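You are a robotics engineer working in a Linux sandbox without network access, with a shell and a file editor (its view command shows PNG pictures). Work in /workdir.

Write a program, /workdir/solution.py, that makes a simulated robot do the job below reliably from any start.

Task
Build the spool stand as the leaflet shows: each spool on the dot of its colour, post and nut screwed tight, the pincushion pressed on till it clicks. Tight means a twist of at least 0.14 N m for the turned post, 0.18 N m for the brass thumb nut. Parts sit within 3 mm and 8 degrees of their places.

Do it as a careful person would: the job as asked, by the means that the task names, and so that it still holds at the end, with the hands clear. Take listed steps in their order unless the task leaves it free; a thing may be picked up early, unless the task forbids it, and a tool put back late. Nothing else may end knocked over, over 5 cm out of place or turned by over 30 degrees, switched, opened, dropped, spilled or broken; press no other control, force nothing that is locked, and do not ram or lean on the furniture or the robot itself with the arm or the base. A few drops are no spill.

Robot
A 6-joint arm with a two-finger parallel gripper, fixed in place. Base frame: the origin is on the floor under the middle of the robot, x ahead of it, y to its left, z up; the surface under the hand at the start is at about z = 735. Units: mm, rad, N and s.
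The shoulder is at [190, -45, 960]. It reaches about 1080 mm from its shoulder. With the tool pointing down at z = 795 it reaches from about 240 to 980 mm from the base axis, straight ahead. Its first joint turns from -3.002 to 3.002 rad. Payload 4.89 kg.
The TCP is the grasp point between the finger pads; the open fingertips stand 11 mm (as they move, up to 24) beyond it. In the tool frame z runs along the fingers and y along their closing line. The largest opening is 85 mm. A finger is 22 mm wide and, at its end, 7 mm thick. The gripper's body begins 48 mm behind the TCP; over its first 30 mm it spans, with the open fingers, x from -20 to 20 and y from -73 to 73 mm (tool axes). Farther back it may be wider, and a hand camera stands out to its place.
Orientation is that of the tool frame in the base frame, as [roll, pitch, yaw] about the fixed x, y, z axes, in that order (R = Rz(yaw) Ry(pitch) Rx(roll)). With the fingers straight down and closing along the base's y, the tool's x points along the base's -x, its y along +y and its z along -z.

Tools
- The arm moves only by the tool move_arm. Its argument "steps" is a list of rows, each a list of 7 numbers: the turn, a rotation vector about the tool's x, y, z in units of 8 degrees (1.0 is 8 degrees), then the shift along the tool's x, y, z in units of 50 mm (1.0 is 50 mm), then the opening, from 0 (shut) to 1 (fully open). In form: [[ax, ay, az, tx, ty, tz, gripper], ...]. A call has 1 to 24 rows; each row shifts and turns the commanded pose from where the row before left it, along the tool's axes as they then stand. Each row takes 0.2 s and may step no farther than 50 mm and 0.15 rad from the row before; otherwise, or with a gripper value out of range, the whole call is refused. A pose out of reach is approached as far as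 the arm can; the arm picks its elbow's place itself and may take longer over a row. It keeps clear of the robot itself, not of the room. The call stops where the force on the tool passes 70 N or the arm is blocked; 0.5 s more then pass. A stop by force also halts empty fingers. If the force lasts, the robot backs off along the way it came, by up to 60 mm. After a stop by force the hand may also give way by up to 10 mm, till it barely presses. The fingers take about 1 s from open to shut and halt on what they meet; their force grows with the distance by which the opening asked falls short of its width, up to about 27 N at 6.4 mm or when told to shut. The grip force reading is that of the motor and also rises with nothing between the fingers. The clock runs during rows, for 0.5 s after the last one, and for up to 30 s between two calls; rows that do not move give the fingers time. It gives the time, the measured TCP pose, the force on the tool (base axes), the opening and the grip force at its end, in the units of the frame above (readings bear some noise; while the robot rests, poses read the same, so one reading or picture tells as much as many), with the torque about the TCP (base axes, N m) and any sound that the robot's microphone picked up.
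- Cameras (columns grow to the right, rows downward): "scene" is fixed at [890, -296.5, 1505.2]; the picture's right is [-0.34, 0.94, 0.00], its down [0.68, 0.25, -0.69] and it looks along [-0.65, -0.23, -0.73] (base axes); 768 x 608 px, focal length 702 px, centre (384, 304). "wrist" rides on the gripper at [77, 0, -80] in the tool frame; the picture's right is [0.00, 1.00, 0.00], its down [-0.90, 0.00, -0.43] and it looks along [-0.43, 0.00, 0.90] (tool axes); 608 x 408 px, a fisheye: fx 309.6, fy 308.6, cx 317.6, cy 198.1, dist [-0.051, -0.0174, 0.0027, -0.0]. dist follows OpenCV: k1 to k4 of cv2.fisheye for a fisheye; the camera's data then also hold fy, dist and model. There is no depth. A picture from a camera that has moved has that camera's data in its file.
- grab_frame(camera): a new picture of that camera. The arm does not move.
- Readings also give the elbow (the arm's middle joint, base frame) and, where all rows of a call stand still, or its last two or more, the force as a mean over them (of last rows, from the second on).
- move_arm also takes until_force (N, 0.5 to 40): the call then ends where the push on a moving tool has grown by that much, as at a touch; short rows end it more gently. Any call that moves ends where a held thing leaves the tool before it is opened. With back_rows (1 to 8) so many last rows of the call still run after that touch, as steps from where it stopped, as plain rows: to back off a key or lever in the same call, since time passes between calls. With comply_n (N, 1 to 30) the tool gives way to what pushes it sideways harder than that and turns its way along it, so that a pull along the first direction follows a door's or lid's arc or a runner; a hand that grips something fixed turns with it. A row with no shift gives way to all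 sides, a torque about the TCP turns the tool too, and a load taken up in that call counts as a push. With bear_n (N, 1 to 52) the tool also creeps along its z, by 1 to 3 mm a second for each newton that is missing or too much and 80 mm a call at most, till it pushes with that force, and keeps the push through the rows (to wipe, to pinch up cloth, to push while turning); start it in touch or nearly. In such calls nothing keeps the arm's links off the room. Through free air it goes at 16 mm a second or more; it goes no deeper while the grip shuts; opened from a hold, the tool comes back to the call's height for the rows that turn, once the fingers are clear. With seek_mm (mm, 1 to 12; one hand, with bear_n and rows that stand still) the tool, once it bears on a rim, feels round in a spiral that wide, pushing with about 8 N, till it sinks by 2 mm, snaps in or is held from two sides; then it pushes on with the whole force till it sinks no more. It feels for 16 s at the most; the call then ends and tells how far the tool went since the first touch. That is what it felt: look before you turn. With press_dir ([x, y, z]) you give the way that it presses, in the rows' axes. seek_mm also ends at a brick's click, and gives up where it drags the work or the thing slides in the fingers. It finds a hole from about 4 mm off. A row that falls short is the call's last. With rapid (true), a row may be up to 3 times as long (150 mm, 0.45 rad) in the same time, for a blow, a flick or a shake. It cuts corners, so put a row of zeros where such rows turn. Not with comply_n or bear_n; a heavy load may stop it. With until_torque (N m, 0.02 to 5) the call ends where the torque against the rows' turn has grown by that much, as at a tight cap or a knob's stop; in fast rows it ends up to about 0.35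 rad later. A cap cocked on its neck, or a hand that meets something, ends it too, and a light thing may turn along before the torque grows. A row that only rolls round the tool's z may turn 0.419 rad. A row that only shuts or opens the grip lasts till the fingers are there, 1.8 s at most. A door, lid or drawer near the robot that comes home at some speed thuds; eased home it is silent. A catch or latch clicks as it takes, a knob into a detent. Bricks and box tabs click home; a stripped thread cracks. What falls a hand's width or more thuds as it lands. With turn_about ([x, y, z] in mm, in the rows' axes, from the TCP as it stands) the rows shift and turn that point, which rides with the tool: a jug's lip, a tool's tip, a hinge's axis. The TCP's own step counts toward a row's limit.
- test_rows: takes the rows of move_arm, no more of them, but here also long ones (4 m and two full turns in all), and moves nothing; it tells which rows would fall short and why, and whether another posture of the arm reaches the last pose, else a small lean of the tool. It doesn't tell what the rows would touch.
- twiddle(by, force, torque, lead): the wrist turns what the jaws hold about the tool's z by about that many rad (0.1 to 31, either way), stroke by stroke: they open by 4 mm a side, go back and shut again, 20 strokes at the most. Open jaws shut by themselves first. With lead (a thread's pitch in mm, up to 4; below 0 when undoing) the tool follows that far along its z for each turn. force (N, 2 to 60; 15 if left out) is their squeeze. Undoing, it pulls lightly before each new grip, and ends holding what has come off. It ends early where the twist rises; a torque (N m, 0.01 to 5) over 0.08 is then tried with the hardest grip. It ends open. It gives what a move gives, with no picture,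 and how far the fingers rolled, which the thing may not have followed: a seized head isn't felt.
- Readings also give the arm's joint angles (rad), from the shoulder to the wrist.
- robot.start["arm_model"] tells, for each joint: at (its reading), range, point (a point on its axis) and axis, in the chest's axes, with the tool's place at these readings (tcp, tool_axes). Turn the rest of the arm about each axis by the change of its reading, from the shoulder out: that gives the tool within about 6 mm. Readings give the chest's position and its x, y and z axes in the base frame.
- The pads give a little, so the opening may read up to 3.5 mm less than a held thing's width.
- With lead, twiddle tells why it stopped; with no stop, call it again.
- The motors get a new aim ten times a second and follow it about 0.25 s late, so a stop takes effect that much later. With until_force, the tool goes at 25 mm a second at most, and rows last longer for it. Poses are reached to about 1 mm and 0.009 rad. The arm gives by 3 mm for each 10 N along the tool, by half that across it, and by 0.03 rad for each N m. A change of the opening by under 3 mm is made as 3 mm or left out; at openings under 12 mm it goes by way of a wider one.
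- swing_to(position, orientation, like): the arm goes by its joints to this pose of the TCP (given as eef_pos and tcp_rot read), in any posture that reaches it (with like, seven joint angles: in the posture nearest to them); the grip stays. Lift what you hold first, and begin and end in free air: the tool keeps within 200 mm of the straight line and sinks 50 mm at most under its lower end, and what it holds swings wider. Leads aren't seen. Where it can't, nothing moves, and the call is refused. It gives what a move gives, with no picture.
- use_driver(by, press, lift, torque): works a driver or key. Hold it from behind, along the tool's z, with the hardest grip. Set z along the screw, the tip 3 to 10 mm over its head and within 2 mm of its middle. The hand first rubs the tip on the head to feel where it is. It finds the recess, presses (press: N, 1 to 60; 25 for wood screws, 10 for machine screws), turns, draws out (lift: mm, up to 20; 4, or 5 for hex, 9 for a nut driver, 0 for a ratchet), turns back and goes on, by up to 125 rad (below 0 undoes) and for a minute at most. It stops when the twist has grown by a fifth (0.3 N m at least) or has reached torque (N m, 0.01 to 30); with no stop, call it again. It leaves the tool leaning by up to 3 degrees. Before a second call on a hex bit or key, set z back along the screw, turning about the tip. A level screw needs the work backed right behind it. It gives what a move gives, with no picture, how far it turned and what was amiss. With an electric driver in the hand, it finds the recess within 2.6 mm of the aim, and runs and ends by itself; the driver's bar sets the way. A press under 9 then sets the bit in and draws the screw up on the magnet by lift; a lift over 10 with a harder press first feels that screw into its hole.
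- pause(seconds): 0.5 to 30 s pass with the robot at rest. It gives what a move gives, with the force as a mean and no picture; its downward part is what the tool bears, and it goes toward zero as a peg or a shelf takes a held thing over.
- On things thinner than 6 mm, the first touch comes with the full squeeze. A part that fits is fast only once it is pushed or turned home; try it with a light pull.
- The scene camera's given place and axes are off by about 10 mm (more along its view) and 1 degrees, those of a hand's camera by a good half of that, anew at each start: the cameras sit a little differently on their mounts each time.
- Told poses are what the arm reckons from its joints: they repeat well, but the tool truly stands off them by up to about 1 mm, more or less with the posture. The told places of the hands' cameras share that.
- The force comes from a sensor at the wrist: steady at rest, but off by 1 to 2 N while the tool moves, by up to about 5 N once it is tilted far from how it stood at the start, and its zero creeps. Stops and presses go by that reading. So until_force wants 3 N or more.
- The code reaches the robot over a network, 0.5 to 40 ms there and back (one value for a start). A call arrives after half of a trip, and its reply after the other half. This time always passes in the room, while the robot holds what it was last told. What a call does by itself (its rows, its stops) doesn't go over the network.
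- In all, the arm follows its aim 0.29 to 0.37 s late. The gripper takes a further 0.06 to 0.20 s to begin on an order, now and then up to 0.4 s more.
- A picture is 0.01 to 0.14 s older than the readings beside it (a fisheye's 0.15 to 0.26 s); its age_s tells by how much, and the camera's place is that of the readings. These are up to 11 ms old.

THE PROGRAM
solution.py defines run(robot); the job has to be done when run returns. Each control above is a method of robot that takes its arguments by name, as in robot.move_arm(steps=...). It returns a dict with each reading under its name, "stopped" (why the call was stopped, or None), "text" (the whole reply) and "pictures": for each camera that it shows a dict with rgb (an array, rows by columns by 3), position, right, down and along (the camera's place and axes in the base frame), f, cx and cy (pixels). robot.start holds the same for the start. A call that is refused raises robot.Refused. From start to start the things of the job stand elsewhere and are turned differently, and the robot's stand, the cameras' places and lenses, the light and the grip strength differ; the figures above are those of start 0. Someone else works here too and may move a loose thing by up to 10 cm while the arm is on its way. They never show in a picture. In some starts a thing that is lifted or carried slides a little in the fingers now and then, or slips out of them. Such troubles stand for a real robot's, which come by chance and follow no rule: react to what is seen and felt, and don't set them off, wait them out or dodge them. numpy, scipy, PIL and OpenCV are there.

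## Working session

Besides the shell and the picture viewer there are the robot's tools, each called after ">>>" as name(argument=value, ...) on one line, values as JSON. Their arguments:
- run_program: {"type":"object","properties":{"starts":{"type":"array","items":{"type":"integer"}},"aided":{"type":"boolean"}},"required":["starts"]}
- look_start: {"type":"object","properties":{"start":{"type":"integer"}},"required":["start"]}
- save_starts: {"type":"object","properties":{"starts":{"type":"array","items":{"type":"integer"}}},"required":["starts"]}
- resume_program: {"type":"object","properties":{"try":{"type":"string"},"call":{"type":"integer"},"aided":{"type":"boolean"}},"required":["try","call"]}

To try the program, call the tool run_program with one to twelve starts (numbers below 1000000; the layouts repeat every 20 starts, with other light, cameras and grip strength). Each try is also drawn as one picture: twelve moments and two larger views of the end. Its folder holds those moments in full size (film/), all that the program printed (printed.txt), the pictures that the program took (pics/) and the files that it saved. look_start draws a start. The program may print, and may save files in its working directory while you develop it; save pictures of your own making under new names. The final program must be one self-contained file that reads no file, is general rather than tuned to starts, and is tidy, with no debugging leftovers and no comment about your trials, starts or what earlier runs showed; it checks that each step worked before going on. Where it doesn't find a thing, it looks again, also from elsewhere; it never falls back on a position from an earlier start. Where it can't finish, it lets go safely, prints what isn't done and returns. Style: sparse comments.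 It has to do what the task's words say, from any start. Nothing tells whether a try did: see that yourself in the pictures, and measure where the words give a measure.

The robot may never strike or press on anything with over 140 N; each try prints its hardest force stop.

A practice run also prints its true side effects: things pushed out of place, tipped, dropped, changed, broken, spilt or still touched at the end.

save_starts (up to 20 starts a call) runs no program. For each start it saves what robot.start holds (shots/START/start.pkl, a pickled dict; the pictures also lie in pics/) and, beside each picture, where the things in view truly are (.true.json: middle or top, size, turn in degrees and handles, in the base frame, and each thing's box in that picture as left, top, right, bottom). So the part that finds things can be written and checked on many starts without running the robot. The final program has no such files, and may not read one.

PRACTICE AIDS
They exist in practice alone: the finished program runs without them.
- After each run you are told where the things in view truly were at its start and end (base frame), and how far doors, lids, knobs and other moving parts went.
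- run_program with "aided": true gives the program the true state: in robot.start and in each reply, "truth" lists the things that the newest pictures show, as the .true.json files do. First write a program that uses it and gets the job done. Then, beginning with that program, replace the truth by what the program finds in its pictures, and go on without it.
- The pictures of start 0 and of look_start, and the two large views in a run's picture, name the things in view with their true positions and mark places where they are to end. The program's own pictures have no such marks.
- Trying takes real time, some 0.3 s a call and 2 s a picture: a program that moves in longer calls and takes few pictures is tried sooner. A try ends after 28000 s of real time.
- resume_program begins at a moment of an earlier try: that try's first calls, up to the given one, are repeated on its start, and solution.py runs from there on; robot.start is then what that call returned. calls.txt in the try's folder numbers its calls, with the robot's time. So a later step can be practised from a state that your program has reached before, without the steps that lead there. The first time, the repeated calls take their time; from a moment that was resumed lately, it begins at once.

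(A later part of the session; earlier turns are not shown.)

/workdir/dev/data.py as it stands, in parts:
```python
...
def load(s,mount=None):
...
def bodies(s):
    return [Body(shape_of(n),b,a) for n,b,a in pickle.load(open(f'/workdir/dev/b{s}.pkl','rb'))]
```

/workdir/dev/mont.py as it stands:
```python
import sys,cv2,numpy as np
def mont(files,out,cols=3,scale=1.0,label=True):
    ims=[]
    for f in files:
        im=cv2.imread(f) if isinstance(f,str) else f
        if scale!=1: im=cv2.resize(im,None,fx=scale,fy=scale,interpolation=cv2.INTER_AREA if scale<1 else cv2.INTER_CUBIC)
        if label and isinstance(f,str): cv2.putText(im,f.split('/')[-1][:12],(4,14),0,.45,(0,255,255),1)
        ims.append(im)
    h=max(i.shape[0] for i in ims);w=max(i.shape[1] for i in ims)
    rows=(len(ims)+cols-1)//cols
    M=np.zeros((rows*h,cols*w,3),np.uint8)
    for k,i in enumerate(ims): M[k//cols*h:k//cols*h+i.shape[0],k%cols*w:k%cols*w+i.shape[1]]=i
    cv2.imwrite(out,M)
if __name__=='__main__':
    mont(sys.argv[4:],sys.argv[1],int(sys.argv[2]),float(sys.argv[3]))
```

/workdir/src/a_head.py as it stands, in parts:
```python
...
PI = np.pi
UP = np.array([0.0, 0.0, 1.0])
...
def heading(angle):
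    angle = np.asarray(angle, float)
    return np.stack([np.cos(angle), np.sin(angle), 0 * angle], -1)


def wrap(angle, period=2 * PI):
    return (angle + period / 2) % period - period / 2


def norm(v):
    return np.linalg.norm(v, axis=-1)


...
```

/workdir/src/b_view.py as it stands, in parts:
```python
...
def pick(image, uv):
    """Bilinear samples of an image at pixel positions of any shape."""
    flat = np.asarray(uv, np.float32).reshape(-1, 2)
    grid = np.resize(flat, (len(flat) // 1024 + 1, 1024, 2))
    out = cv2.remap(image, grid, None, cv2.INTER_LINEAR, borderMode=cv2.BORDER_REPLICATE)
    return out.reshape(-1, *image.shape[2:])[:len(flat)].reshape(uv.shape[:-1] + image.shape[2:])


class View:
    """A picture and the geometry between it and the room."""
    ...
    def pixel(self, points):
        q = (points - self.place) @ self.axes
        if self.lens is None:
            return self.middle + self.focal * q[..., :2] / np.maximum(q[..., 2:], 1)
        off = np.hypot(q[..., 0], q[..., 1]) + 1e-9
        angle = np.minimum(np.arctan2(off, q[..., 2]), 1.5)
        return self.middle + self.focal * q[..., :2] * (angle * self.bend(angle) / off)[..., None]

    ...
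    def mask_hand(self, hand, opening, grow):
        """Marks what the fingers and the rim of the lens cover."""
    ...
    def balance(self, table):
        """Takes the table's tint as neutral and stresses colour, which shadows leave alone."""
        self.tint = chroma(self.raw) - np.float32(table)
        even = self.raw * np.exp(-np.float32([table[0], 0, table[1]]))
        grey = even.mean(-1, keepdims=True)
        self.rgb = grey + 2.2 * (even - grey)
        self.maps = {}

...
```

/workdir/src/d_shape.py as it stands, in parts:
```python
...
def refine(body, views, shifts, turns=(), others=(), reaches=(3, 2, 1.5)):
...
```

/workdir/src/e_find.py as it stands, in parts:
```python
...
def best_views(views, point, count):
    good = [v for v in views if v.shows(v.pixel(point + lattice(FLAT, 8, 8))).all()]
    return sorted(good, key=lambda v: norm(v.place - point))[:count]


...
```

View /workdir/dev/a.png

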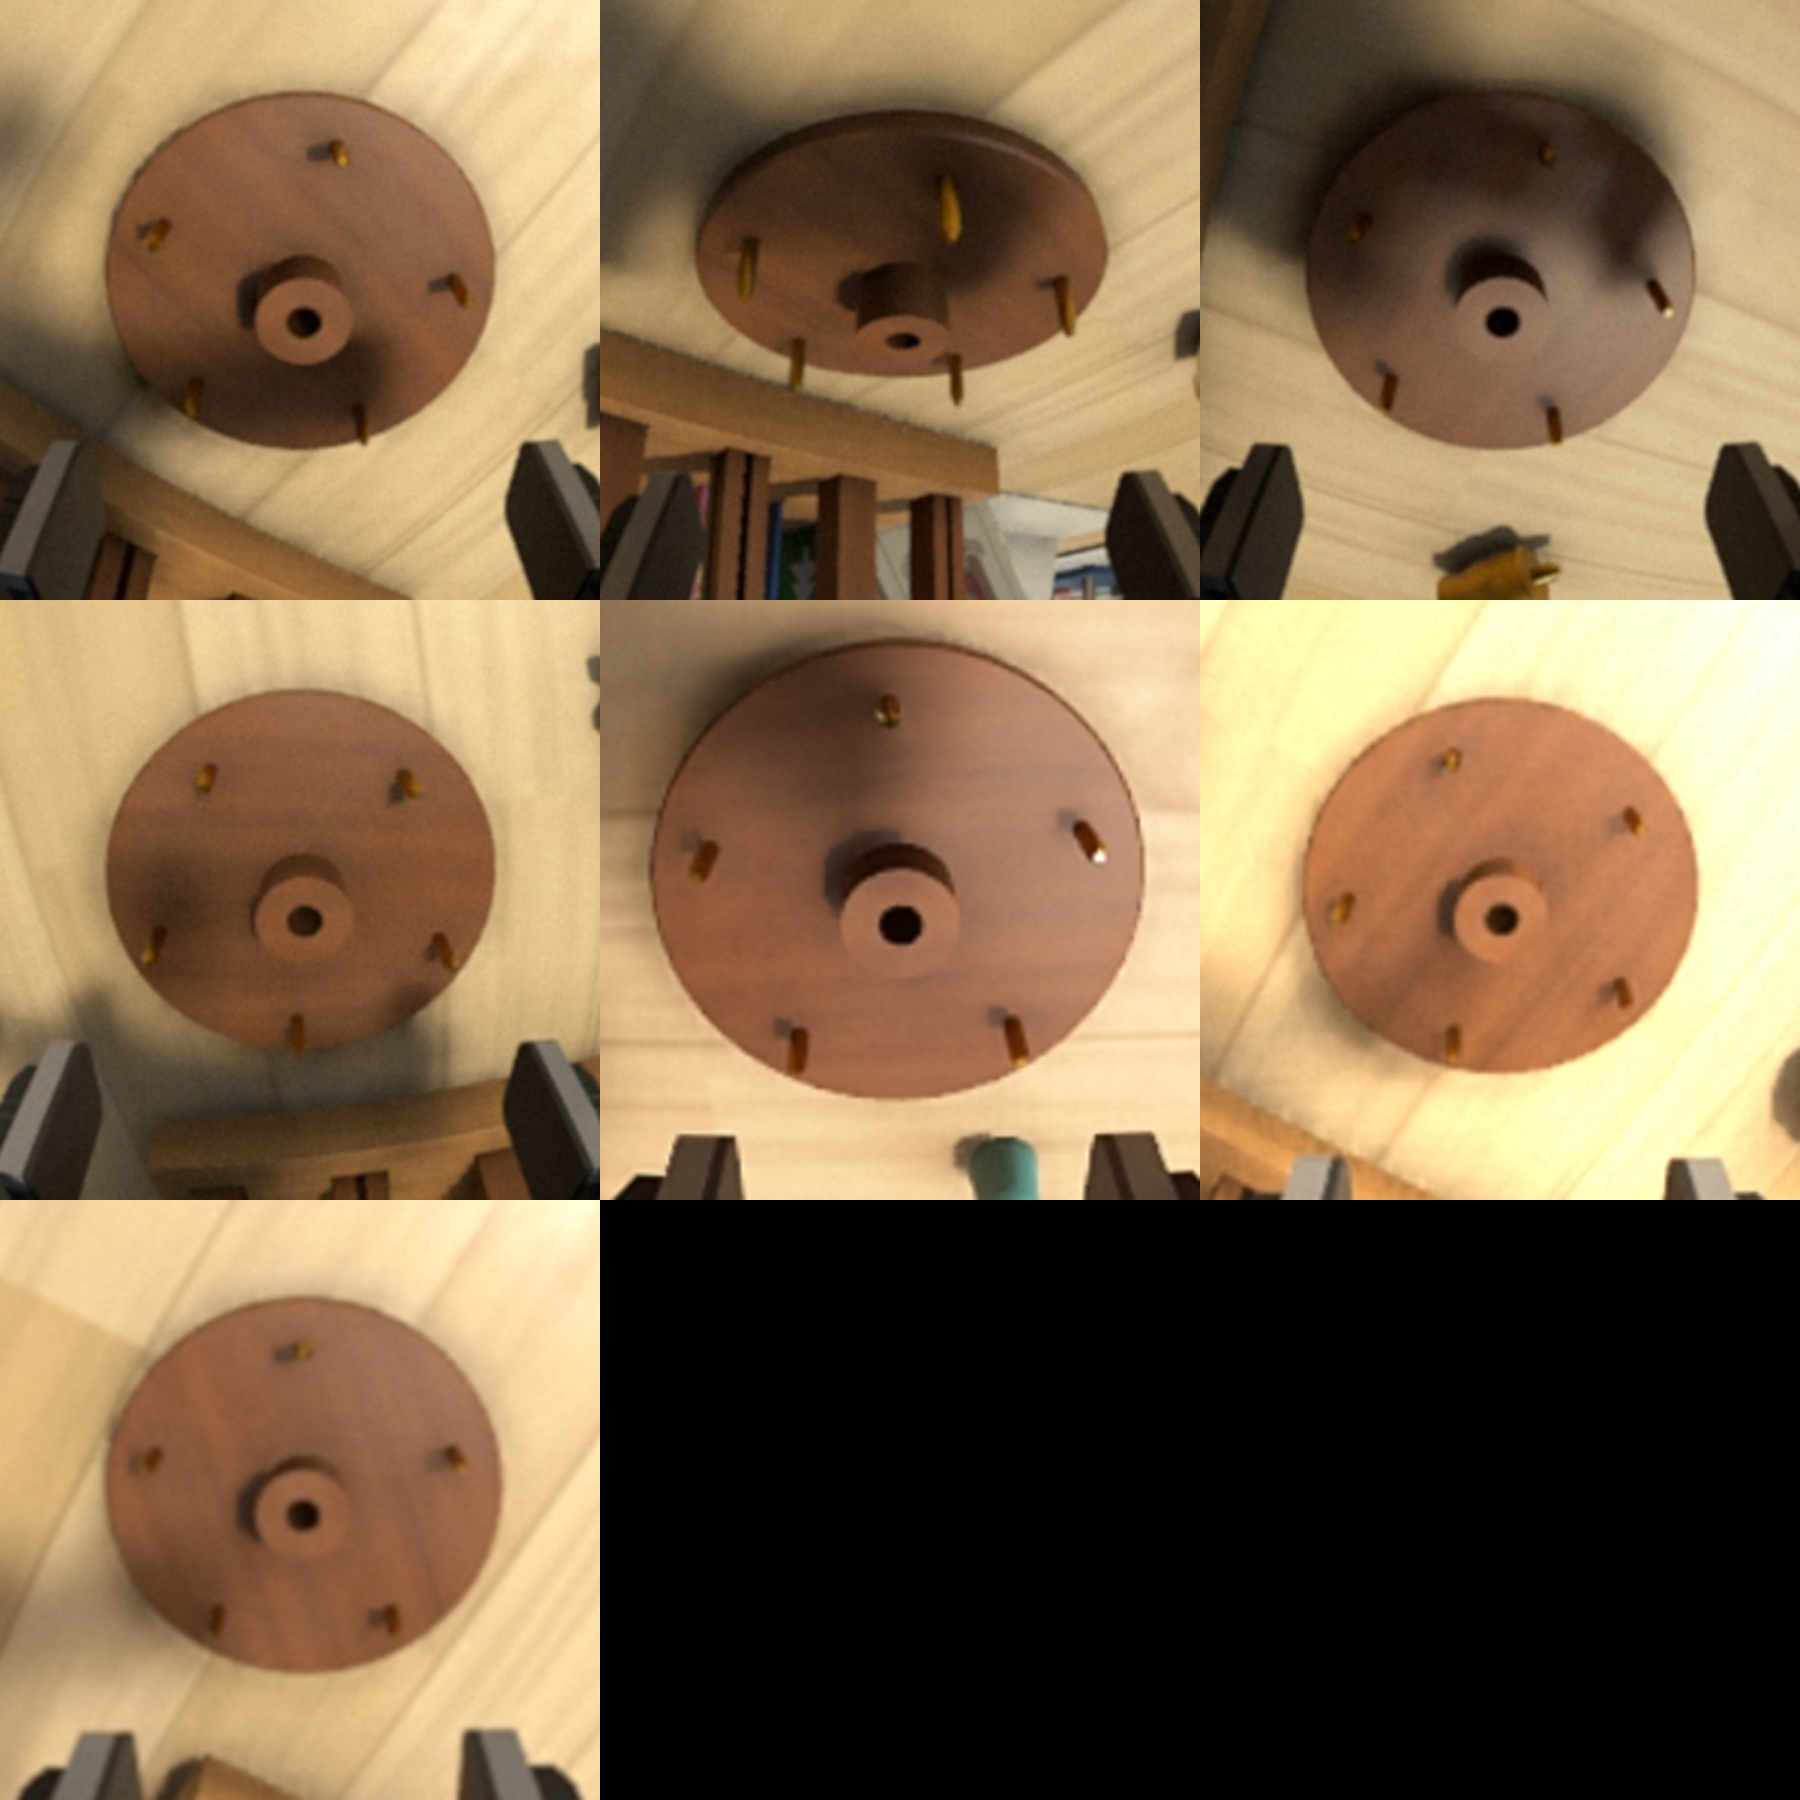

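```bash
cd /workdir && cat > dev/t_pins.py <<'E'
from data import *
from scipy.optimize import minimize
def brass(v,scale):
    g=-v.tint[...,1]
    return cv2.GaussianBlur(g,(0,0),.6*scale)-cv2.GaussianBlur(g,(0,0),3*scale)
def pts(base,a,R,hs): return (base+R*heading(a+np.arange(5)*2*PI/5))[:,None]+hs[:,None]*UP
def fit(t,W):
    M=[brass(v,v.focal[0]/norm(v.place-t.base)) for v in W]
    def sc(p,hs=np.linspace(10,21,6)): return np.mean([pick(m,v.pixel(pts(t.base+[p[2],p[3],0],p[0]/44,p[1],hs))).mean() for m,v in zip(M,W)])
    A=np.arange(0,1.2566,.02)*44;S=np.array([sc([a,44,0,0]) for a in A]);a=A[S.argmax()]
    x0=np.array([a,44,0,0]);r=minimize(lambda p:-sc(p),x0,method='Nelder-Mead',options=dict(initial_simplex=np.r_[[x0],x0+np.eye(4)],xatol=.02))
    return r.x,-r.fun,np.sort(S[np.abs(wrap(A-a,55.3))>7])[-1],[sc(r.x,np.array([h])) for h in np.arange(2,32,2.)]
log=pickle.load(open('runs/007_start1/log.pkl','rb'));m=np.load('dev/m7.npy');W=[]
for l in log:
    if l[0]=='tier': v=View(l[1],m);v.pic=l[1];v.mask_hand((l[3],l[4]),l[2]['gripper_width'],3);v.balance([.14,-.31]);W.append(v)
t=[b for b in bodies(1) if b.shape is TIER][0]
t=refine(t,W,FLAT,reaches=(6,4,3,2,1.5))
x,s,s2,h=fit(t,W);print(x,s,s2,np.array(h))
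x,s,s2,h=fit(t,W[1:2]);print(x,s,s2,np.array(h))
for s in range(20):
    V,T=load(s);t=[b for b in bodies(s) if b.shape is TIER][0]
    v=[v for v in V if 'tier' in v.tag][0];t=refine(t,[v],FLAT)
    x,a,b,h=fit(t,[v]);ty=[q['yaw'] for q in T if 'upper tier' in q['name']][0]
    x2,a2,b2,h=fit(t,best_views(V[:11],t.base,4))
    print(s,x[1:],round(a,2),round(b,2),round(wrap(np.degrees(x[0]/44)-ty,72),1),'| far',round(a2,2),round(b2,2),round(wrap(np.degrees(x2[0]/44)-ty,72),1))
E
python3 dev/t_pins.py
```

```text
[20.04 41.78  0.   -0.18] 0.6243584156036377 0.018384267 [-0.    0.06  0.22  0.47  0.58  0.61  0.62  0.63  0.67  0.67  0.53  0.26  0.05 -0.02 -0.04]
[20.11 41.83  0.09  0.07] 0.6112598776817322 0.14970687 [-0.03 -0.07  0.    0.4   0.58  0.63  0.61  0.6   0.62  0.63  0.52  0.18 -0.04 -0.03  0.  ]
0 [41.75 -0.    0.41] 0.77 0.0 -17.8 | far 0.41 0.05 -17.8
1 [41.7   0.06 -0.22] 0.43 0.01 -17.5 | far 0.17 0.03 -17.5
2 [41.66  0.05  0.32] 0.7 0.01 -17.0 | far 0.48 0.0 -17.1
3 [41.85 -0.18  0.06] 0.7 0.01 -17.3 | far 0.35 0.02 -17.4
4 [41.79  0.07 -0.33] 0.56 0.01 -18.3 | far 0.37 0.03 -18.3
5 [41.61  0.03  0.26] 0.69 0.01 -17.7 | far 0.51 0.03 -17.7
6 [41.87 -0.22  0.  ] 0.61 0.01 -17.8 | far 0.39 0.01 -18.1
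7 [41.71  0.2  -0.14] 0.5 0.01 -18.3 | far 0.21 0.01 -18.2
8 [41.7   0.11 -0.07] 0.59 0.01 -18.3 | far 0.37 0.01 -18.1
9 [41.66 -0.16  0.01] 0.62 0.02 -17.4 | far 0.3 0.02 -17.6
10 [41.81 -0.13  0.1 ] 0.58 0.01 -18.0 | far 0.32 0.0 -18.1
11 [41.77  0.14 -0.16] 0.49 0.01 -18.7 | far 0.29 0.01 -18.6
12 [41.8   0.11  0.05] 0.41 0.0 -18.0 | far 0.27 0.02 -18.3
13 [41.75  0.13 -0.12] 0.62 0.01 -18.4 | far 0.25 0.03 -18.2
14 [41.42  0.53  0.08] 0.66 0.0 -17.4 | far 0.27 0.02 -17.3
15 [41.76 -0.2   0.29] 0.68 0.01 -17.8 | far 0.4 0.01 -18.0
16 [41.53  0.16 -0.02] 0.61 0.01 -18.4 | far 0.22 0.02 -18.7
17 [41.65  0.22 -0.09] 0.57 0.01 -18.0 | far 0.32 0.02 -17.8
18 [41.63  0.12 -0.21] 0.5 0.01 -17.6 | far 0.35 0.01 -17.5
19 [41.78 -0.08  0.21] 0.68 0.01 -17.8 | far 0.51 0.01 -18.1
```

```bash
cd /workdir && ls runs runs/016_* | head -60; for d in runs/01[2-6]*; do echo == $d; grep -n -i -E "twid|torq|twist|tight" $d/printed.txt | cut -c1-230 | head -14; done
```

```text
runs:
002_start1
003_start0
004_start0
005_start1
006_start1
007_start1
008_start1
009_start1
010_start1
011_start1
012_start1
013_start1
014_start1
015_start1
016_start1
017_start0
017_start7
018_start1
018_start10
018_start2
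018_start3
018_start4
018_start5
018_start6
018_start8
018_start9
019_start11
019_start12
019_start13
019_start14
019_start15
019_start16
019_start17
019_start18
019_start19

runs/016_start1:
calls.txt
film
film.png
pics
printed.txt
solution.py
== runs/012_start1
== runs/013_start1
== runs/014_start1
== runs/015_start1
14:tw 519.4 [450.1, -584.9, 904.4] [-3.129, -0.005, 2.103] F [-0.2, 0.2, 0.1] T [-0.02, -0.01, -0.01] w 41.2 0.1 | ['fingers rolled: 3.176', 'strokes: 4', 'stopped: the twist at the wrist rose to the torque asked for']
== runs/016_start1
```

```bash
cd /workdir && for r in 014 015 016; do echo == $r; sed -n '/^def run/,$p' runs/${r}_start1/solution.py | cut -c1-220 | head -50; cut -c1-170 runs/${r}_start1/printed.txt | head -48; done
```

```text
== 014
def run(robot):
    a=Arm(robot);a.g=40/85
    F=np.array([450.0,-585.6,758.8])
    yaw0=1.5-np.pi
    a.go([*a.p[:2],950])
    yaw0=np.arctan2(-a.R[1,0],-a.R[0,0]);print(yaw0)
    if yaw0>2: yaw0-=2*np.pi
    def turn(p,yaw):
        nonlocal yaw0
        a.run(a.rows((a.p+p)/2,Rz((yaw+yaw0)/2)@DOWN)+a.rows(p,Rz(yaw)@DOWN));yaw0=yaw
    def find(n):
        return [t for t in robot.grab_frame(camera='wrist')['truth'] if n in t['name']][0]
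    T=np.array([194.3,-614.5,735])
    for k in range(3):
        turn(np.r_[T[:2],950],-2.5)
        t=find('tier');print(t);T[:2]=np.array(t['centre'][:2])+[.3,-.5]
        a.go(T+[0,0,60],g=40/85);
        a.go(T+[0,0,33.5],step=10)
        rep('shut',a.go(a.p,g=0));h=a.p[2]-735
        rep('lift',a.go([*a.p[:2],950]))
        if a.last['gripper_width']>20: break
    turn(np.r_[F[:2],950],-2.5+np.radians(-8))
    a.go(F+[0,0,121+6+h]);robot.pause(seconds=.5);truth(robot,'tier',cam='wrist')
    rep('down',a.go(F+[0,0,84+h],step=2,until_force=5))
    rep('open',a.go(a.p,g=40/85))
    a.go(a.p+[0,0,60])
    truth(robot,'tier','foot','nut',cam='wrist')
    turn(np.array([331,-729,950]),np.radians(-55))
    a.go([331.3,-729.5,790],g=42/85)
    t=find('nut');print(t)
    G=np.array(t['centre'])+[.3,-.5,0]
    a.go(G+[0,0,12.5],step=10)
    rep('shut',a.go(a.p,g=0))
    a.go(a.p+[0,0,20])
    az=np.radians(-55-100);ax=np.array([np.cos(az),np.sin(az),0])
    G=np.array([300,-700,749.])
    turn(G+[0,0,32],az)
    rep('lay',a.go(G+[0,0,12.5],step=4))
    a.go(a.p,g=42/85)
    a.go(a.p+[0,0,50])
    t=find('nut');print(t)
    G=np.array(t['centre'])+[.3,-.5,0]+ax*(21-23)
    R=tilted(az,np.pi/4,1);z=R[:,2]
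    p=G-z*(24-6)
    rep('hover',a.go(p+[0,0,50],R,g=42/85))
    rep('down',a.go(p,step=10))
    rep('shut',a.go(p,g=0))
    robot.grab_frame(camera='wrist')
    rep('lift',a.go(p+[0,0,190],step=25))
    truth(robot,'nut',cam='wrist')
-2.6235926535897933
{'name': 'upper tier', 'centre': [194.0, -614.0, 747.0], 'size': [110.0, 110.0, 25.0], 'yaw': -100.0, 'tilt': 0, 'foot_top_z': [735.0, 760.0]}
shut 296.0 [194.4, -615.7, 768.4] [-3.142, 0.0, 0.642] F [-0.4, -0.1, 0.7] T [0.0, -0.03, 0.0] w 24.0 32.2 | []
lift 297.6 [194.5, -615.4, 950.6] [-3.142, 0.0, 0.642] F [-0.5, -0.2, -0.4] T [0.04, -0.04, -0.02] w 24.0 32.5 | []
   TRUE upper tier [450.0, -585.0, 899.0] -108.0 0 [886.0, 912.0]
down 308.1 [450.1, -586.2, 877.2] [-3.141, -0.002, 0.508] F [-0.6, 0.4, 4.3] T [0.08, -0.02, -0.01] w 24.0 32.7 | []
open 309.7 [450.1, -586.2, 877.2] [-3.141, -0.002, 0.508] F [-0.5, -0.4, 0.2] T [0.06, -0.05, -0.01] w 40.0 0.0 | []
   TRUE upper tier [450.0, -586.0, 857.0] -108.0 0 [844.0, 869.0]
   TRUE brass thumb nut [331.0, -729.0, 749.0] 125.0 90 [735.0, 763.0]
   TRUE stand foot [450.0, -585.0, 763.0] -180.0 0 [735.0, 791.0]
{'name': 'brass thumb nut', 'centre': [331.0, -729.0, 749.0], 'size': [28.0, 28.0, 46.0], 'yaw': 125.0, 'tilt': 90, 'foot_top_z': [735.0, 763.0]}
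shut 318.0 [332.0, -730.4, 759.7] [3.138, -0.001, 2.185] F [-0.7, 0.5, 0.9] T [-0.08, -0.06, 0.01] w 27.6 32.6 | []
lay 323.9 [300.3, -701.0, 760.0] [3.14, -0.002, 0.443] F [-0.3, 0.9, -1.0] T [-0.12, -0.03, 0.01] w 27.6 33.0 | []
{'name': 'brass thumb nut', 'centre': [304.0, -703.0, 749.0], 'size': [28.0, 28.0, 46.0], 'yaw': -65.0, 'tilt': 90, 'foot_top_z': [731.0, 766.0]}
hover 328.9 [294.4, -709.0, 810.8] [3.14, -0.783, 0.447] F [-2.1, 0.7, -1.6] T [0.0, -0.37, -0.11] w 41.6 0.1 | []
down 330.6 [294.8, -708.4, 760.1] [3.14, -0.785, 0.445] F [-2.1, 1.0, -0.7] T [-0.08, -0.29, -0.14] w 41.6 0.1 | []
shut 332.1 [294.8, -708.4, 760.2] [3.14, -0.784, 0.447] F [-2.0, 1.1, -0.6] T [-0.09, -0.28, -0.14] w 27.2 33.4 | []
lift 334.4 [294.9, -707.9, 950.2] [-3.142, -0.784, 0.445] F [-2.6, 0.5, -2.1] T [-0.03, -0.33, -0.15] w 27.2 33.1 | []
   TRUE brass thumb nut [304.0, -704.0, 939.0] -65.0 90 [921.0, 956.0]
over 337.4 [461.2, -579.5, 942.3] [3.137, 0.789, 0.436] F [0.6, -0.4, 1.2] T [0.1, -0.11, -0.06] w 27.2 33.0 | []
over 338.3 [461.7, -579.2, 916.2] [3.136, 0.785, 0.436] F [1.2, 0.0, 1.0] T [0.06, -0.01, -0.04] w 27.2 32.9 | []
   TRUE brass thumb nut [451.0, -584.0, 906.0] 10.0 1 [883.0, 930.0]
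stopped []
touch 341.9 [460.7, -580.5, 908.3] [-3.136, 0.786, 0.443] F [0.8, -0.9, 2.7] T [0.12, -0.01, -0.05] w 26.8 32.9 | ['stopped in row 10: the force on the tool changed by as
   TRUE brass thumb nut [450.0, -585.0, 899.0] 10.0 0 [876.0, 922.0]
open 343.1 [461.5, -579.1, 908.5] [-3.136, 0.786, 0.443] F [0.8, -0.2, 3.1] T [0.1, -0.12, -0.06] w 42.4 0.1 | []
back 345.2 [498.9, -561.7, 950.8] [-3.14, 0.785, 0.443] F [1.0, -0.1, 2.8] T [0.06, -0.05, -0.05] w 42.4 0.1 | []
   TRUE brass thumb nut [450.0, -585.0, 899.0] 10.0 0 [876.0, 922.0]
up 347.1 [450.2, -584.9, 959.9] [3.14, -0.002, 0.438] F [-0.5, 0.2, 0.6] T [-0.02, -0.06, -0.01] w 42.4 0.1 | []
   TRUE upper tier [450.0, -585.0, 857.0] -108.0 0 [844.0, 869.0]
   TRUE brass thumb nut [450.0, -585.0, 899.0] 10.0 0 [876.0, 922.0]
   TRUE stand foot [450.0, -585.0, 763.0] -180.0 0 [735.0, 791.0]
== 015
def run(robot):
    a=Arm(robot);a.g=42/85
    F=np.array([450.0,-585.6,758.8])
    a.go([*F[:2],960],Rz(-1)@DOWN)
    rep('down',a.go([*F[:2],908],step=20))
    truth(robot,'nut','tier',cam='wrist')
    for i in range(5):
        r=robot.twiddle(by=31,force=15,torque=0.08,lead=1.25);rep('tw',r)
        truth(robot,'nut','tier','foot','turned')
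        if r['stopped']: break
    a.last=r;a.sync()
    a.go(a.p,Rz(-1)@DOWN,g=.5)
    rep('shut',a.go(a.p,g=0))
    for i in range(16):
        a.go(a.p,Rz(-np.radians(3))@a.R)
        r=robot.pause(seconds=.5)
        print(i,r['tcp_rot'][2],r['torque'],r['force'],[l for l in r['text'].split('\n') if 'hear' in l],a.last['stopped'],[l for l in a.last['text'].split('\n') if 'hear' in l])
        if i%2==1: truth(robot,'nut','tier','foot','turned',cam='wrist')
        if r['torque'][2]>.3: break
    rep('open',a.go(a.p,g=.5))
    a.go(a.p+[0,0,70])
    truth(robot,'nut','tier','foot','turned')
down 351.5 [449.8, -585.7, 908.6] [3.138, -0.001, 2.138] F [-0.4, -0.1, 1.0] T [0.04, -0.04, 0.0] w 42.4 0.0 | []
   TRUE upper tier [450.0, -585.0, 857.0] -108.0 0 [844.0, 869.0]
   TRUE brass thumb nut [450.0, -585.0, 899.0] 11.0 0 [876.0, 922.0]
tw 419.4 [450.2, -585.4, 907.3] [3.135, 0.012, -0.653] F [0.2, 0.7, 0.5] T [-0.08, 0.04, -0.01] w 41.2 0.1 | ['fingers rolled: 18.5', 'strokes: 7']
   TRUE upper tier [449.0, -585.0, 857.0] -108.0 0 [844.0, 869.0]
   TRUE turned post [450.0, -585.0, 820.0] 125.0 0 [759.0, 880.0]
   TRUE brass thumb nut [450.0, -585.0, 895.0] 31.0 0 [872.0, 918.0]
   TRUE stand foot [450.0, -585.0, 763.0] 180.0 0 [735.0, 791.0]
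tw 485.4 [450.2, -585.1, 904.8] [3.133, 0.01, -0.649] F [-0.7, 0.5, -0.1] T [-0.05, -0.07, -0.03] w 41.2 0.1 | ['fingers rolled: 15.708', 'strokes: 6']
   TRUE upper tier [450.0, -585.0, 857.0] -108.0 0 [844.0, 869.0]
   TRUE turned post [450.0, -585.0, 820.0] 125.0 0 [759.0, 880.0]
   TRUE brass thumb nut [450.0, -585.0, 892.0] -148.0 0 [869.0, 915.0]
   TRUE stand foot [450.0, -585.0, 763.0] 180.0 0 [735.0, 791.0]
tw 519.4 [450.1, -584.9, 904.4] [-3.129, -0.005, 2.103] F [-0.2, 0.2, 0.1] T [-0.02, -0.01, -0.01] w 41.2 0.1 | ['fingers rolled: 3.176', 'strokes: 4', 'stopped: the twis
   TRUE upper tier [450.0, -585.0, 857.0] -98.0 0 [844.0, 869.0]
   TRUE turned post [450.0, -585.0, 820.0] 135.0 0 [759.0, 880.0]
   TRUE brass thumb nut [450.0, -585.0, 891.0] 12.0 0 [868.0, 914.0]
   TRUE stand foot [450.0, -585.0, 763.0] 180.0 0 [735.0, 791.0]
shut 521.7 [449.9, -585.0, 904.5] [-3.138, -0.002, 2.14] F [-0.6, 0.3, 0.6] T [-0.03, -0.04, -0.03] w 27.6 32.8 | []
0 2.091 [0.0, -0.04, 0.13] [-0.4, 0.2, 0.0] [] None []
1 2.044 [0.04, -0.08, 0.15] [-0.6, -0.1, 1.2] [] None []
   TRUE upper tier [450.0, -585.0, 857.0] -103.0 0 [844.0, 869.0]
   TRUE turned post [450.0, -585.0, 820.0] 130.0 0 [759.0, 880.0]
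   TRUE brass thumb nut [450.0, -585.0, 891.0] 7.0 0 [868.0, 914.0]
   TRUE stand foot [450.0, -585.0, 763.0] 180.0 0 [735.0, 791.0]
2 1.992 [-0.02, -0.02, 0.15] [-0.2, 0.3, 0.0] [] None []
3 1.943 [0.05, -0.02, 0.18] [-0.5, 0.1, -0.1] [] None []
   TRUE upper tier [450.0, -585.0, 857.0] -108.0 0 [844.0, 869.0]
   TRUE turned post [450.0, -585.0, 820.0] 125.0 0 [759.0, 880.0]
   TRUE brass thumb nut [450.0, -585.0, 891.0] 2.0 0 [868.0, 914.0]
   TRUE stand foot [450.0, -585.0, 763.0] 180.0 0 [735.0, 791.0]
4 1.887 [0.04, -0.09, 0.18] [-0.5, 0.4, 0.1] [] None []
5 1.833 [-0.03, -0.01, 0.21] [-0.3, -0.2, 0.3] [] None []
   TRUE upper tier [450.0, -585.0, 857.0] -112.0 0 [844.0, 869.0]
   TRUE turned post [450.0, -585.0, 820.0] 120.0 0 [759.0, 880.0]
   TRUE brass thumb nut [450.0, -585.0, 891.0] -3.0 0 [868.0, 914.0]
   TRUE stand foot [450.0, -585.0, 763.0] 180.0 0 [735.0, 791.0]
6 1.785 [0.06, -0.08, 0.26] [-0.7, -0.3, 0.1] [] None []
7 1.735 [-0.02, -0.08, 0.33] [-0.6, 0.1, 0.5] [] None []
   TRUE upper tier [450.0, -585.0, 857.0] -112.0 0 [844.0, 869.0]
   TRUE turned post [450.0, -585.0, 820.0] 120.0 0 [759.0, 880.0]
   TRUE brass thumb nut [450.0, -585.0, 891.0] -6.0 0 [868.0, 914.0]
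   TRUE stand foot [450.0, -585.0, 763.0] 180.0 0 [735.0, 791.0]
open 538.1 [449.8, -584.6, 904.1] [3.142, 0.002, 1.726] F [-0.6, 0.2, 0.1] T [-0.03, -0.07, 0.0] w 43.2 0.1 | []
   TRUE upper tier [450.0, -585.0, 857.0] -112.0 0 [844.0, 869.0]
   TRUE turned post [450.0, -585.0, 820.0] 120.0 0 [759.0, 880.0]
   TRUE brass thumb nut [450.0, -585.0, 891.0] -6.0 0 [868.0, 914.0]
   TRUE stand foot [450.0, -585.0, 763.0] 180.0 0 [735.0, 791.0]
== 016
def run(robot):
    a=Arm(robot);a.g=34/85
    F=np.array([450.2,-585.5,758.8])
    yaw0=np.arctan2(-a.R[1,0],-a.R[0,0])
    if yaw0>2: yaw0-=2*np.pi
    def turn(p,yaw):
        nonlocal yaw0
        a.run(a.rows((a.p+p)/2,Rz((yaw+yaw0)/2)@DOWN)+a.rows(p,Rz(yaw)@DOWN));yaw0=yaw
    ty=np.radians(-112-90)
    for n,s,k,py,h in (('bobbin',(474,-440),1,-1.5,26),('thimble',(93,-489),2,-1.5,30),('bobbin',(709,-446),3,-1,26)):
        an=ty-k*2*np.pi/5
        pin=F+45*np.array([np.cos(an),np.sin(an),0]);pin[2]=852.6
        yaw=np.clip((an-np.pi+4.2)%(2*np.pi)-4.2,-4.1,1.75)
        s=np.array([s[0]+.45,s[1]-.6,735])
        a.go([*a.p[:2],970],g=34/85)
        turn(np.r_[s[:2],970],py)
        a.go(s+[0,0,60]);robot.pause(seconds=.5);truth(robot,n,cam='wrist')
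        a.go(s+[0,0,h],step=10)
        rep(n+' shut',a.go(a.p,g=0))
        robot.grab_frame(camera='wrist')
        rep('lift',a.go([*a.p[:2],970]))
        turn(np.r_[pin[:2],970],yaw)
        a.go(pin+[0,0,h+22]);robot.pause(seconds=.5);print('pin',pin)
        truth(robot,n,cam='wrist')
        rep('down',a.go(pin+[0,0,h-1],step=2,until_force=4))
        rep('open',a.go(a.p,g=30/85))
        a.go(a.p+[0,0,60]);robot.pause(seconds=.5)
        truth(robot,n,'tier',cam='wrist')
    a.go([*a.p[:2],990],g=62/85)
    s=np.array([167.4,-480.5,735])
    turn(np.r_[s[:2],990],-2.5)
    a.go(s+[0,0,75]);robot.pause(seconds=.5);truth(robot,'cush',cam='wrist')
    a.go(s+[0,0,24],step=10)
    rep('shut',a.go(a.p,g=0))
    robot.grab_frame(camera='wrist')
    rep('lift',a.go([*a.p[:2],970]))
    turn(np.r_[F[:2],970],-1.5)
    a.go([*F[:2],914+24+5]);robot.pause(seconds=.5);truth(robot,'cush','nut',cam='wrist')
    rep('touch',a.go([*F[:2],903+24],step=1,until_force=4))
    truth(robot,'cush',cam='wrist')
    for i in range(12):
        rep('press',a.go(a.p-[0,0,1.5]))
        if a.last['force'][2]>50 or 'click' in a.last['text']: break
    truth(robot,'cush',cam='wrist')
    rep('up',a.go(a.p+[0,0,a.last['force'][2]*.3]))
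    rep('open',a.go(a.p,g=62/85))
    a.go(a.p+[0,0,60]);robot.pause(seconds=.5)
    truth(robot,'cush','tier','nut',cam='wrist')
    truth(robot,'cush','tier','nut')
   TRUE wound steel bobbin [474.0, -440.0, 741.0] -165.0 0 [735.0, 747.0]
   TRUE wound steel bobbin [709.0, -446.0, 741.0] -95.0 0 [735.0, 747.0]
   TRUE wound steel bobbin [416.0, -446.0, 741.0] 115.0 0 [735.0, 747.0]
   TRUE wound steel bobbin [518.0, -723.0, 741.0] 135.0 0 [735.0, 747.0]
bobbin shut 547.5 [474.4, -441.7, 761.3] [-3.14, -0.003, 1.641] F [0.0, 0.2, 0.3] T [-0.02, 0.0, -0.01] w 20.0 32.8 | []
lift 549.1 [474.1, -441.4, 970.7] [-3.14, -0.003, 1.641] F [-0.5, 0.3, 0.0] T [-0.04, -0.06, -0.03] w 20.0 32.7 | []
pin [ 453.33904132 -540.60961774  852.6       ]
   TRUE wound steel bobbin [454.0, -539.0, 880.0] -173.0 0 [874.0, 886.0]
   TRUE wound steel bobbin [709.0, -446.0, 741.0] -95.0 0 [735.0, 747.0]
   TRUE wound steel bobbin [416.0, -446.0, 741.0] 115.0 0 [735.0, 747.0]
   TRUE wound steel bobbin [518.0, -723.0, 741.0] 135.0 0 [735.0, 747.0]
stopped []
down 555.1 [453.7, -540.8, 895.6] [-3.142, -0.002, 1.499] F [-0.5, -0.4, 0.8] T [0.06, -0.03, -0.01] w 20.0 32.6 | ['stopped in row 5: the force on the tool changed by as
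open 556.1 [453.7, -540.8, 895.6] [-3.142, -0.002, 1.499] F [-0.4, -0.3, 0.5] T [0.04, -0.02, 0.0] w 30.0 0.0 | ['heard: thud']
   TRUE upper tier [450.0, -585.0, 857.0] -112.0 0 [844.0, 869.0]
   TRUE wound steel bobbin [331.0, -43.0, 6.0] 76.0 0 [0.0, 12.0]
   TRUE wound steel bobbin [709.0, -446.0, 741.0] -95.0 0 [735.0, 747.0]
   TRUE wound steel bobbin [416.0, -446.0, 741.0] 115.0 0 [735.0, 747.0]
   TRUE wound steel bobbin [518.0, -723.0, 741.0] 135.0 0 [735.0, 747.0]
   TRUE china thimble [93.0, -489.0, 747.0] -140.0 0 [735.0, 758.0]
thimble shut 567.4 [92.8, -488.9, 764.6] [3.14, -0.002, 1.644] F [-0.5, 0.0, 0.5] T [0.02, -0.04, 0.0] w 18.0 32.9 | []
lift 569.3 [93.2, -489.0, 969.8] [3.14, -0.002, 1.644] F [-0.4, 0.0, 0.0] T [0.03, -0.03, -0.02] w 18.0 33.0 | []
pin [ 493.86330768 -574.6135147   852.6       ]
   TRUE china thimble [493.0, -575.0, 887.0] 139.0 0 [875.0, 899.0]
down 578.7 [492.9, -574.6, 881.8] [3.138, 0.002, 0.248] F [-0.2, 0.1, 0.1] T [0.0, 0.0, 0.0] w 18.0 32.9 | []
open 580.0 [492.9, -574.6, 881.8] [3.138, 0.002, 0.239] F [-0.4, 0.3, 0.2] T [-0.03, -0.02, 0.0] w 30.0 0.1 | []
   TRUE upper tier [450.0, -585.0, 857.0] -112.0 0 [844.0, 869.0]
   TRUE china thimble [493.0, -575.0, 864.0] 138.0 0 [852.0, 876.0]
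   TRUE wound steel bobbin [331.0, -43.0, 6.0] 76.0 0 [0.0, 12.0]
   TRUE wound steel bobbin [709.0, -446.0, 741.0] -95.0 0 [735.0, 747.0]
   TRUE wound steel bobbin [416.0, -446.0, 741.0] 115.0 0 [735.0, 747.0]
   TRUE wound steel bobbin [518.0, -723.0, 741.0] 135.0 0 [735.0, 747.0]
bobbin shut 592.3 [708.7, -447.6, 760.4] [3.14, 0.004, 2.14] F [-0.6, 0.0, 1.1] T [-0.01, -0.05, 0.0] w 19.6 32.4 | []
lift 594.0 [708.5, -447.3, 970.3] [3.14, 0.002, 2.14] F [-0.9, 0.0, -0.3] T [0.02, -0.1, -0.03] w 19.6 33.1 | []
pin [ 474.04636689 -623.66216433  852.6       ]
   TRUE wound steel bobbin [331.0, -43.0, 6.0] 76.0 0 [0.0, 12.0]
   TRUE wound steel bobbin [473.0, -624.0, 881.0] 88.0 0 [875.0, 887.0]
   TRUE wound steel bobbin [416.0, -446.0, 741.0] 115.0 0 [735.0, 747.0]
   TRUE wound steel bobbin [518.0, -723.0, 741.0] 135.0 0 [735.0, 747.0]
stopped []
down 603.2 [473.0, -624.4, 894.7] [3.141, -0.002, -0.96] F [-0.7, -0.3, 0.1] T [0.05, -0.07, -0.01] w 19.6 32.6 | ['stopped in row 5: the force on the tool changed by as 
open 604.4 [473.0, -624.4, 894.7] [3.141, -0.002, -0.96] F [-0.7, -0.1, 0.2] T [0.03, -0.08, 0.0] w 29.6 0.0 | ['heard: thud']
   TRUE upper tier [450.0, -585.0, 857.0] -112.0 0 [844.0, 869.0]
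   TRUE wound steel bobbin [331.0, -43.0, 6.0] 76.0 0 [0.0, 12.0]
   TRUE wound steel bobbin [629.0, -711.0, 745.0] 24.0 90 [732.0, 758.0]
   TRUE wound steel bobbin [416.0, -446.0, 741.0] 115.0 0 [735.0, 747.0]
   TRUE wound steel bobbin [518.0, -723.0, 741.0] 135.0 0 [735.0, 747.0]
   TRUE pincushion top [167.0, -480.0, 754.0] -73.0 0 [735.0, 774.0]
```

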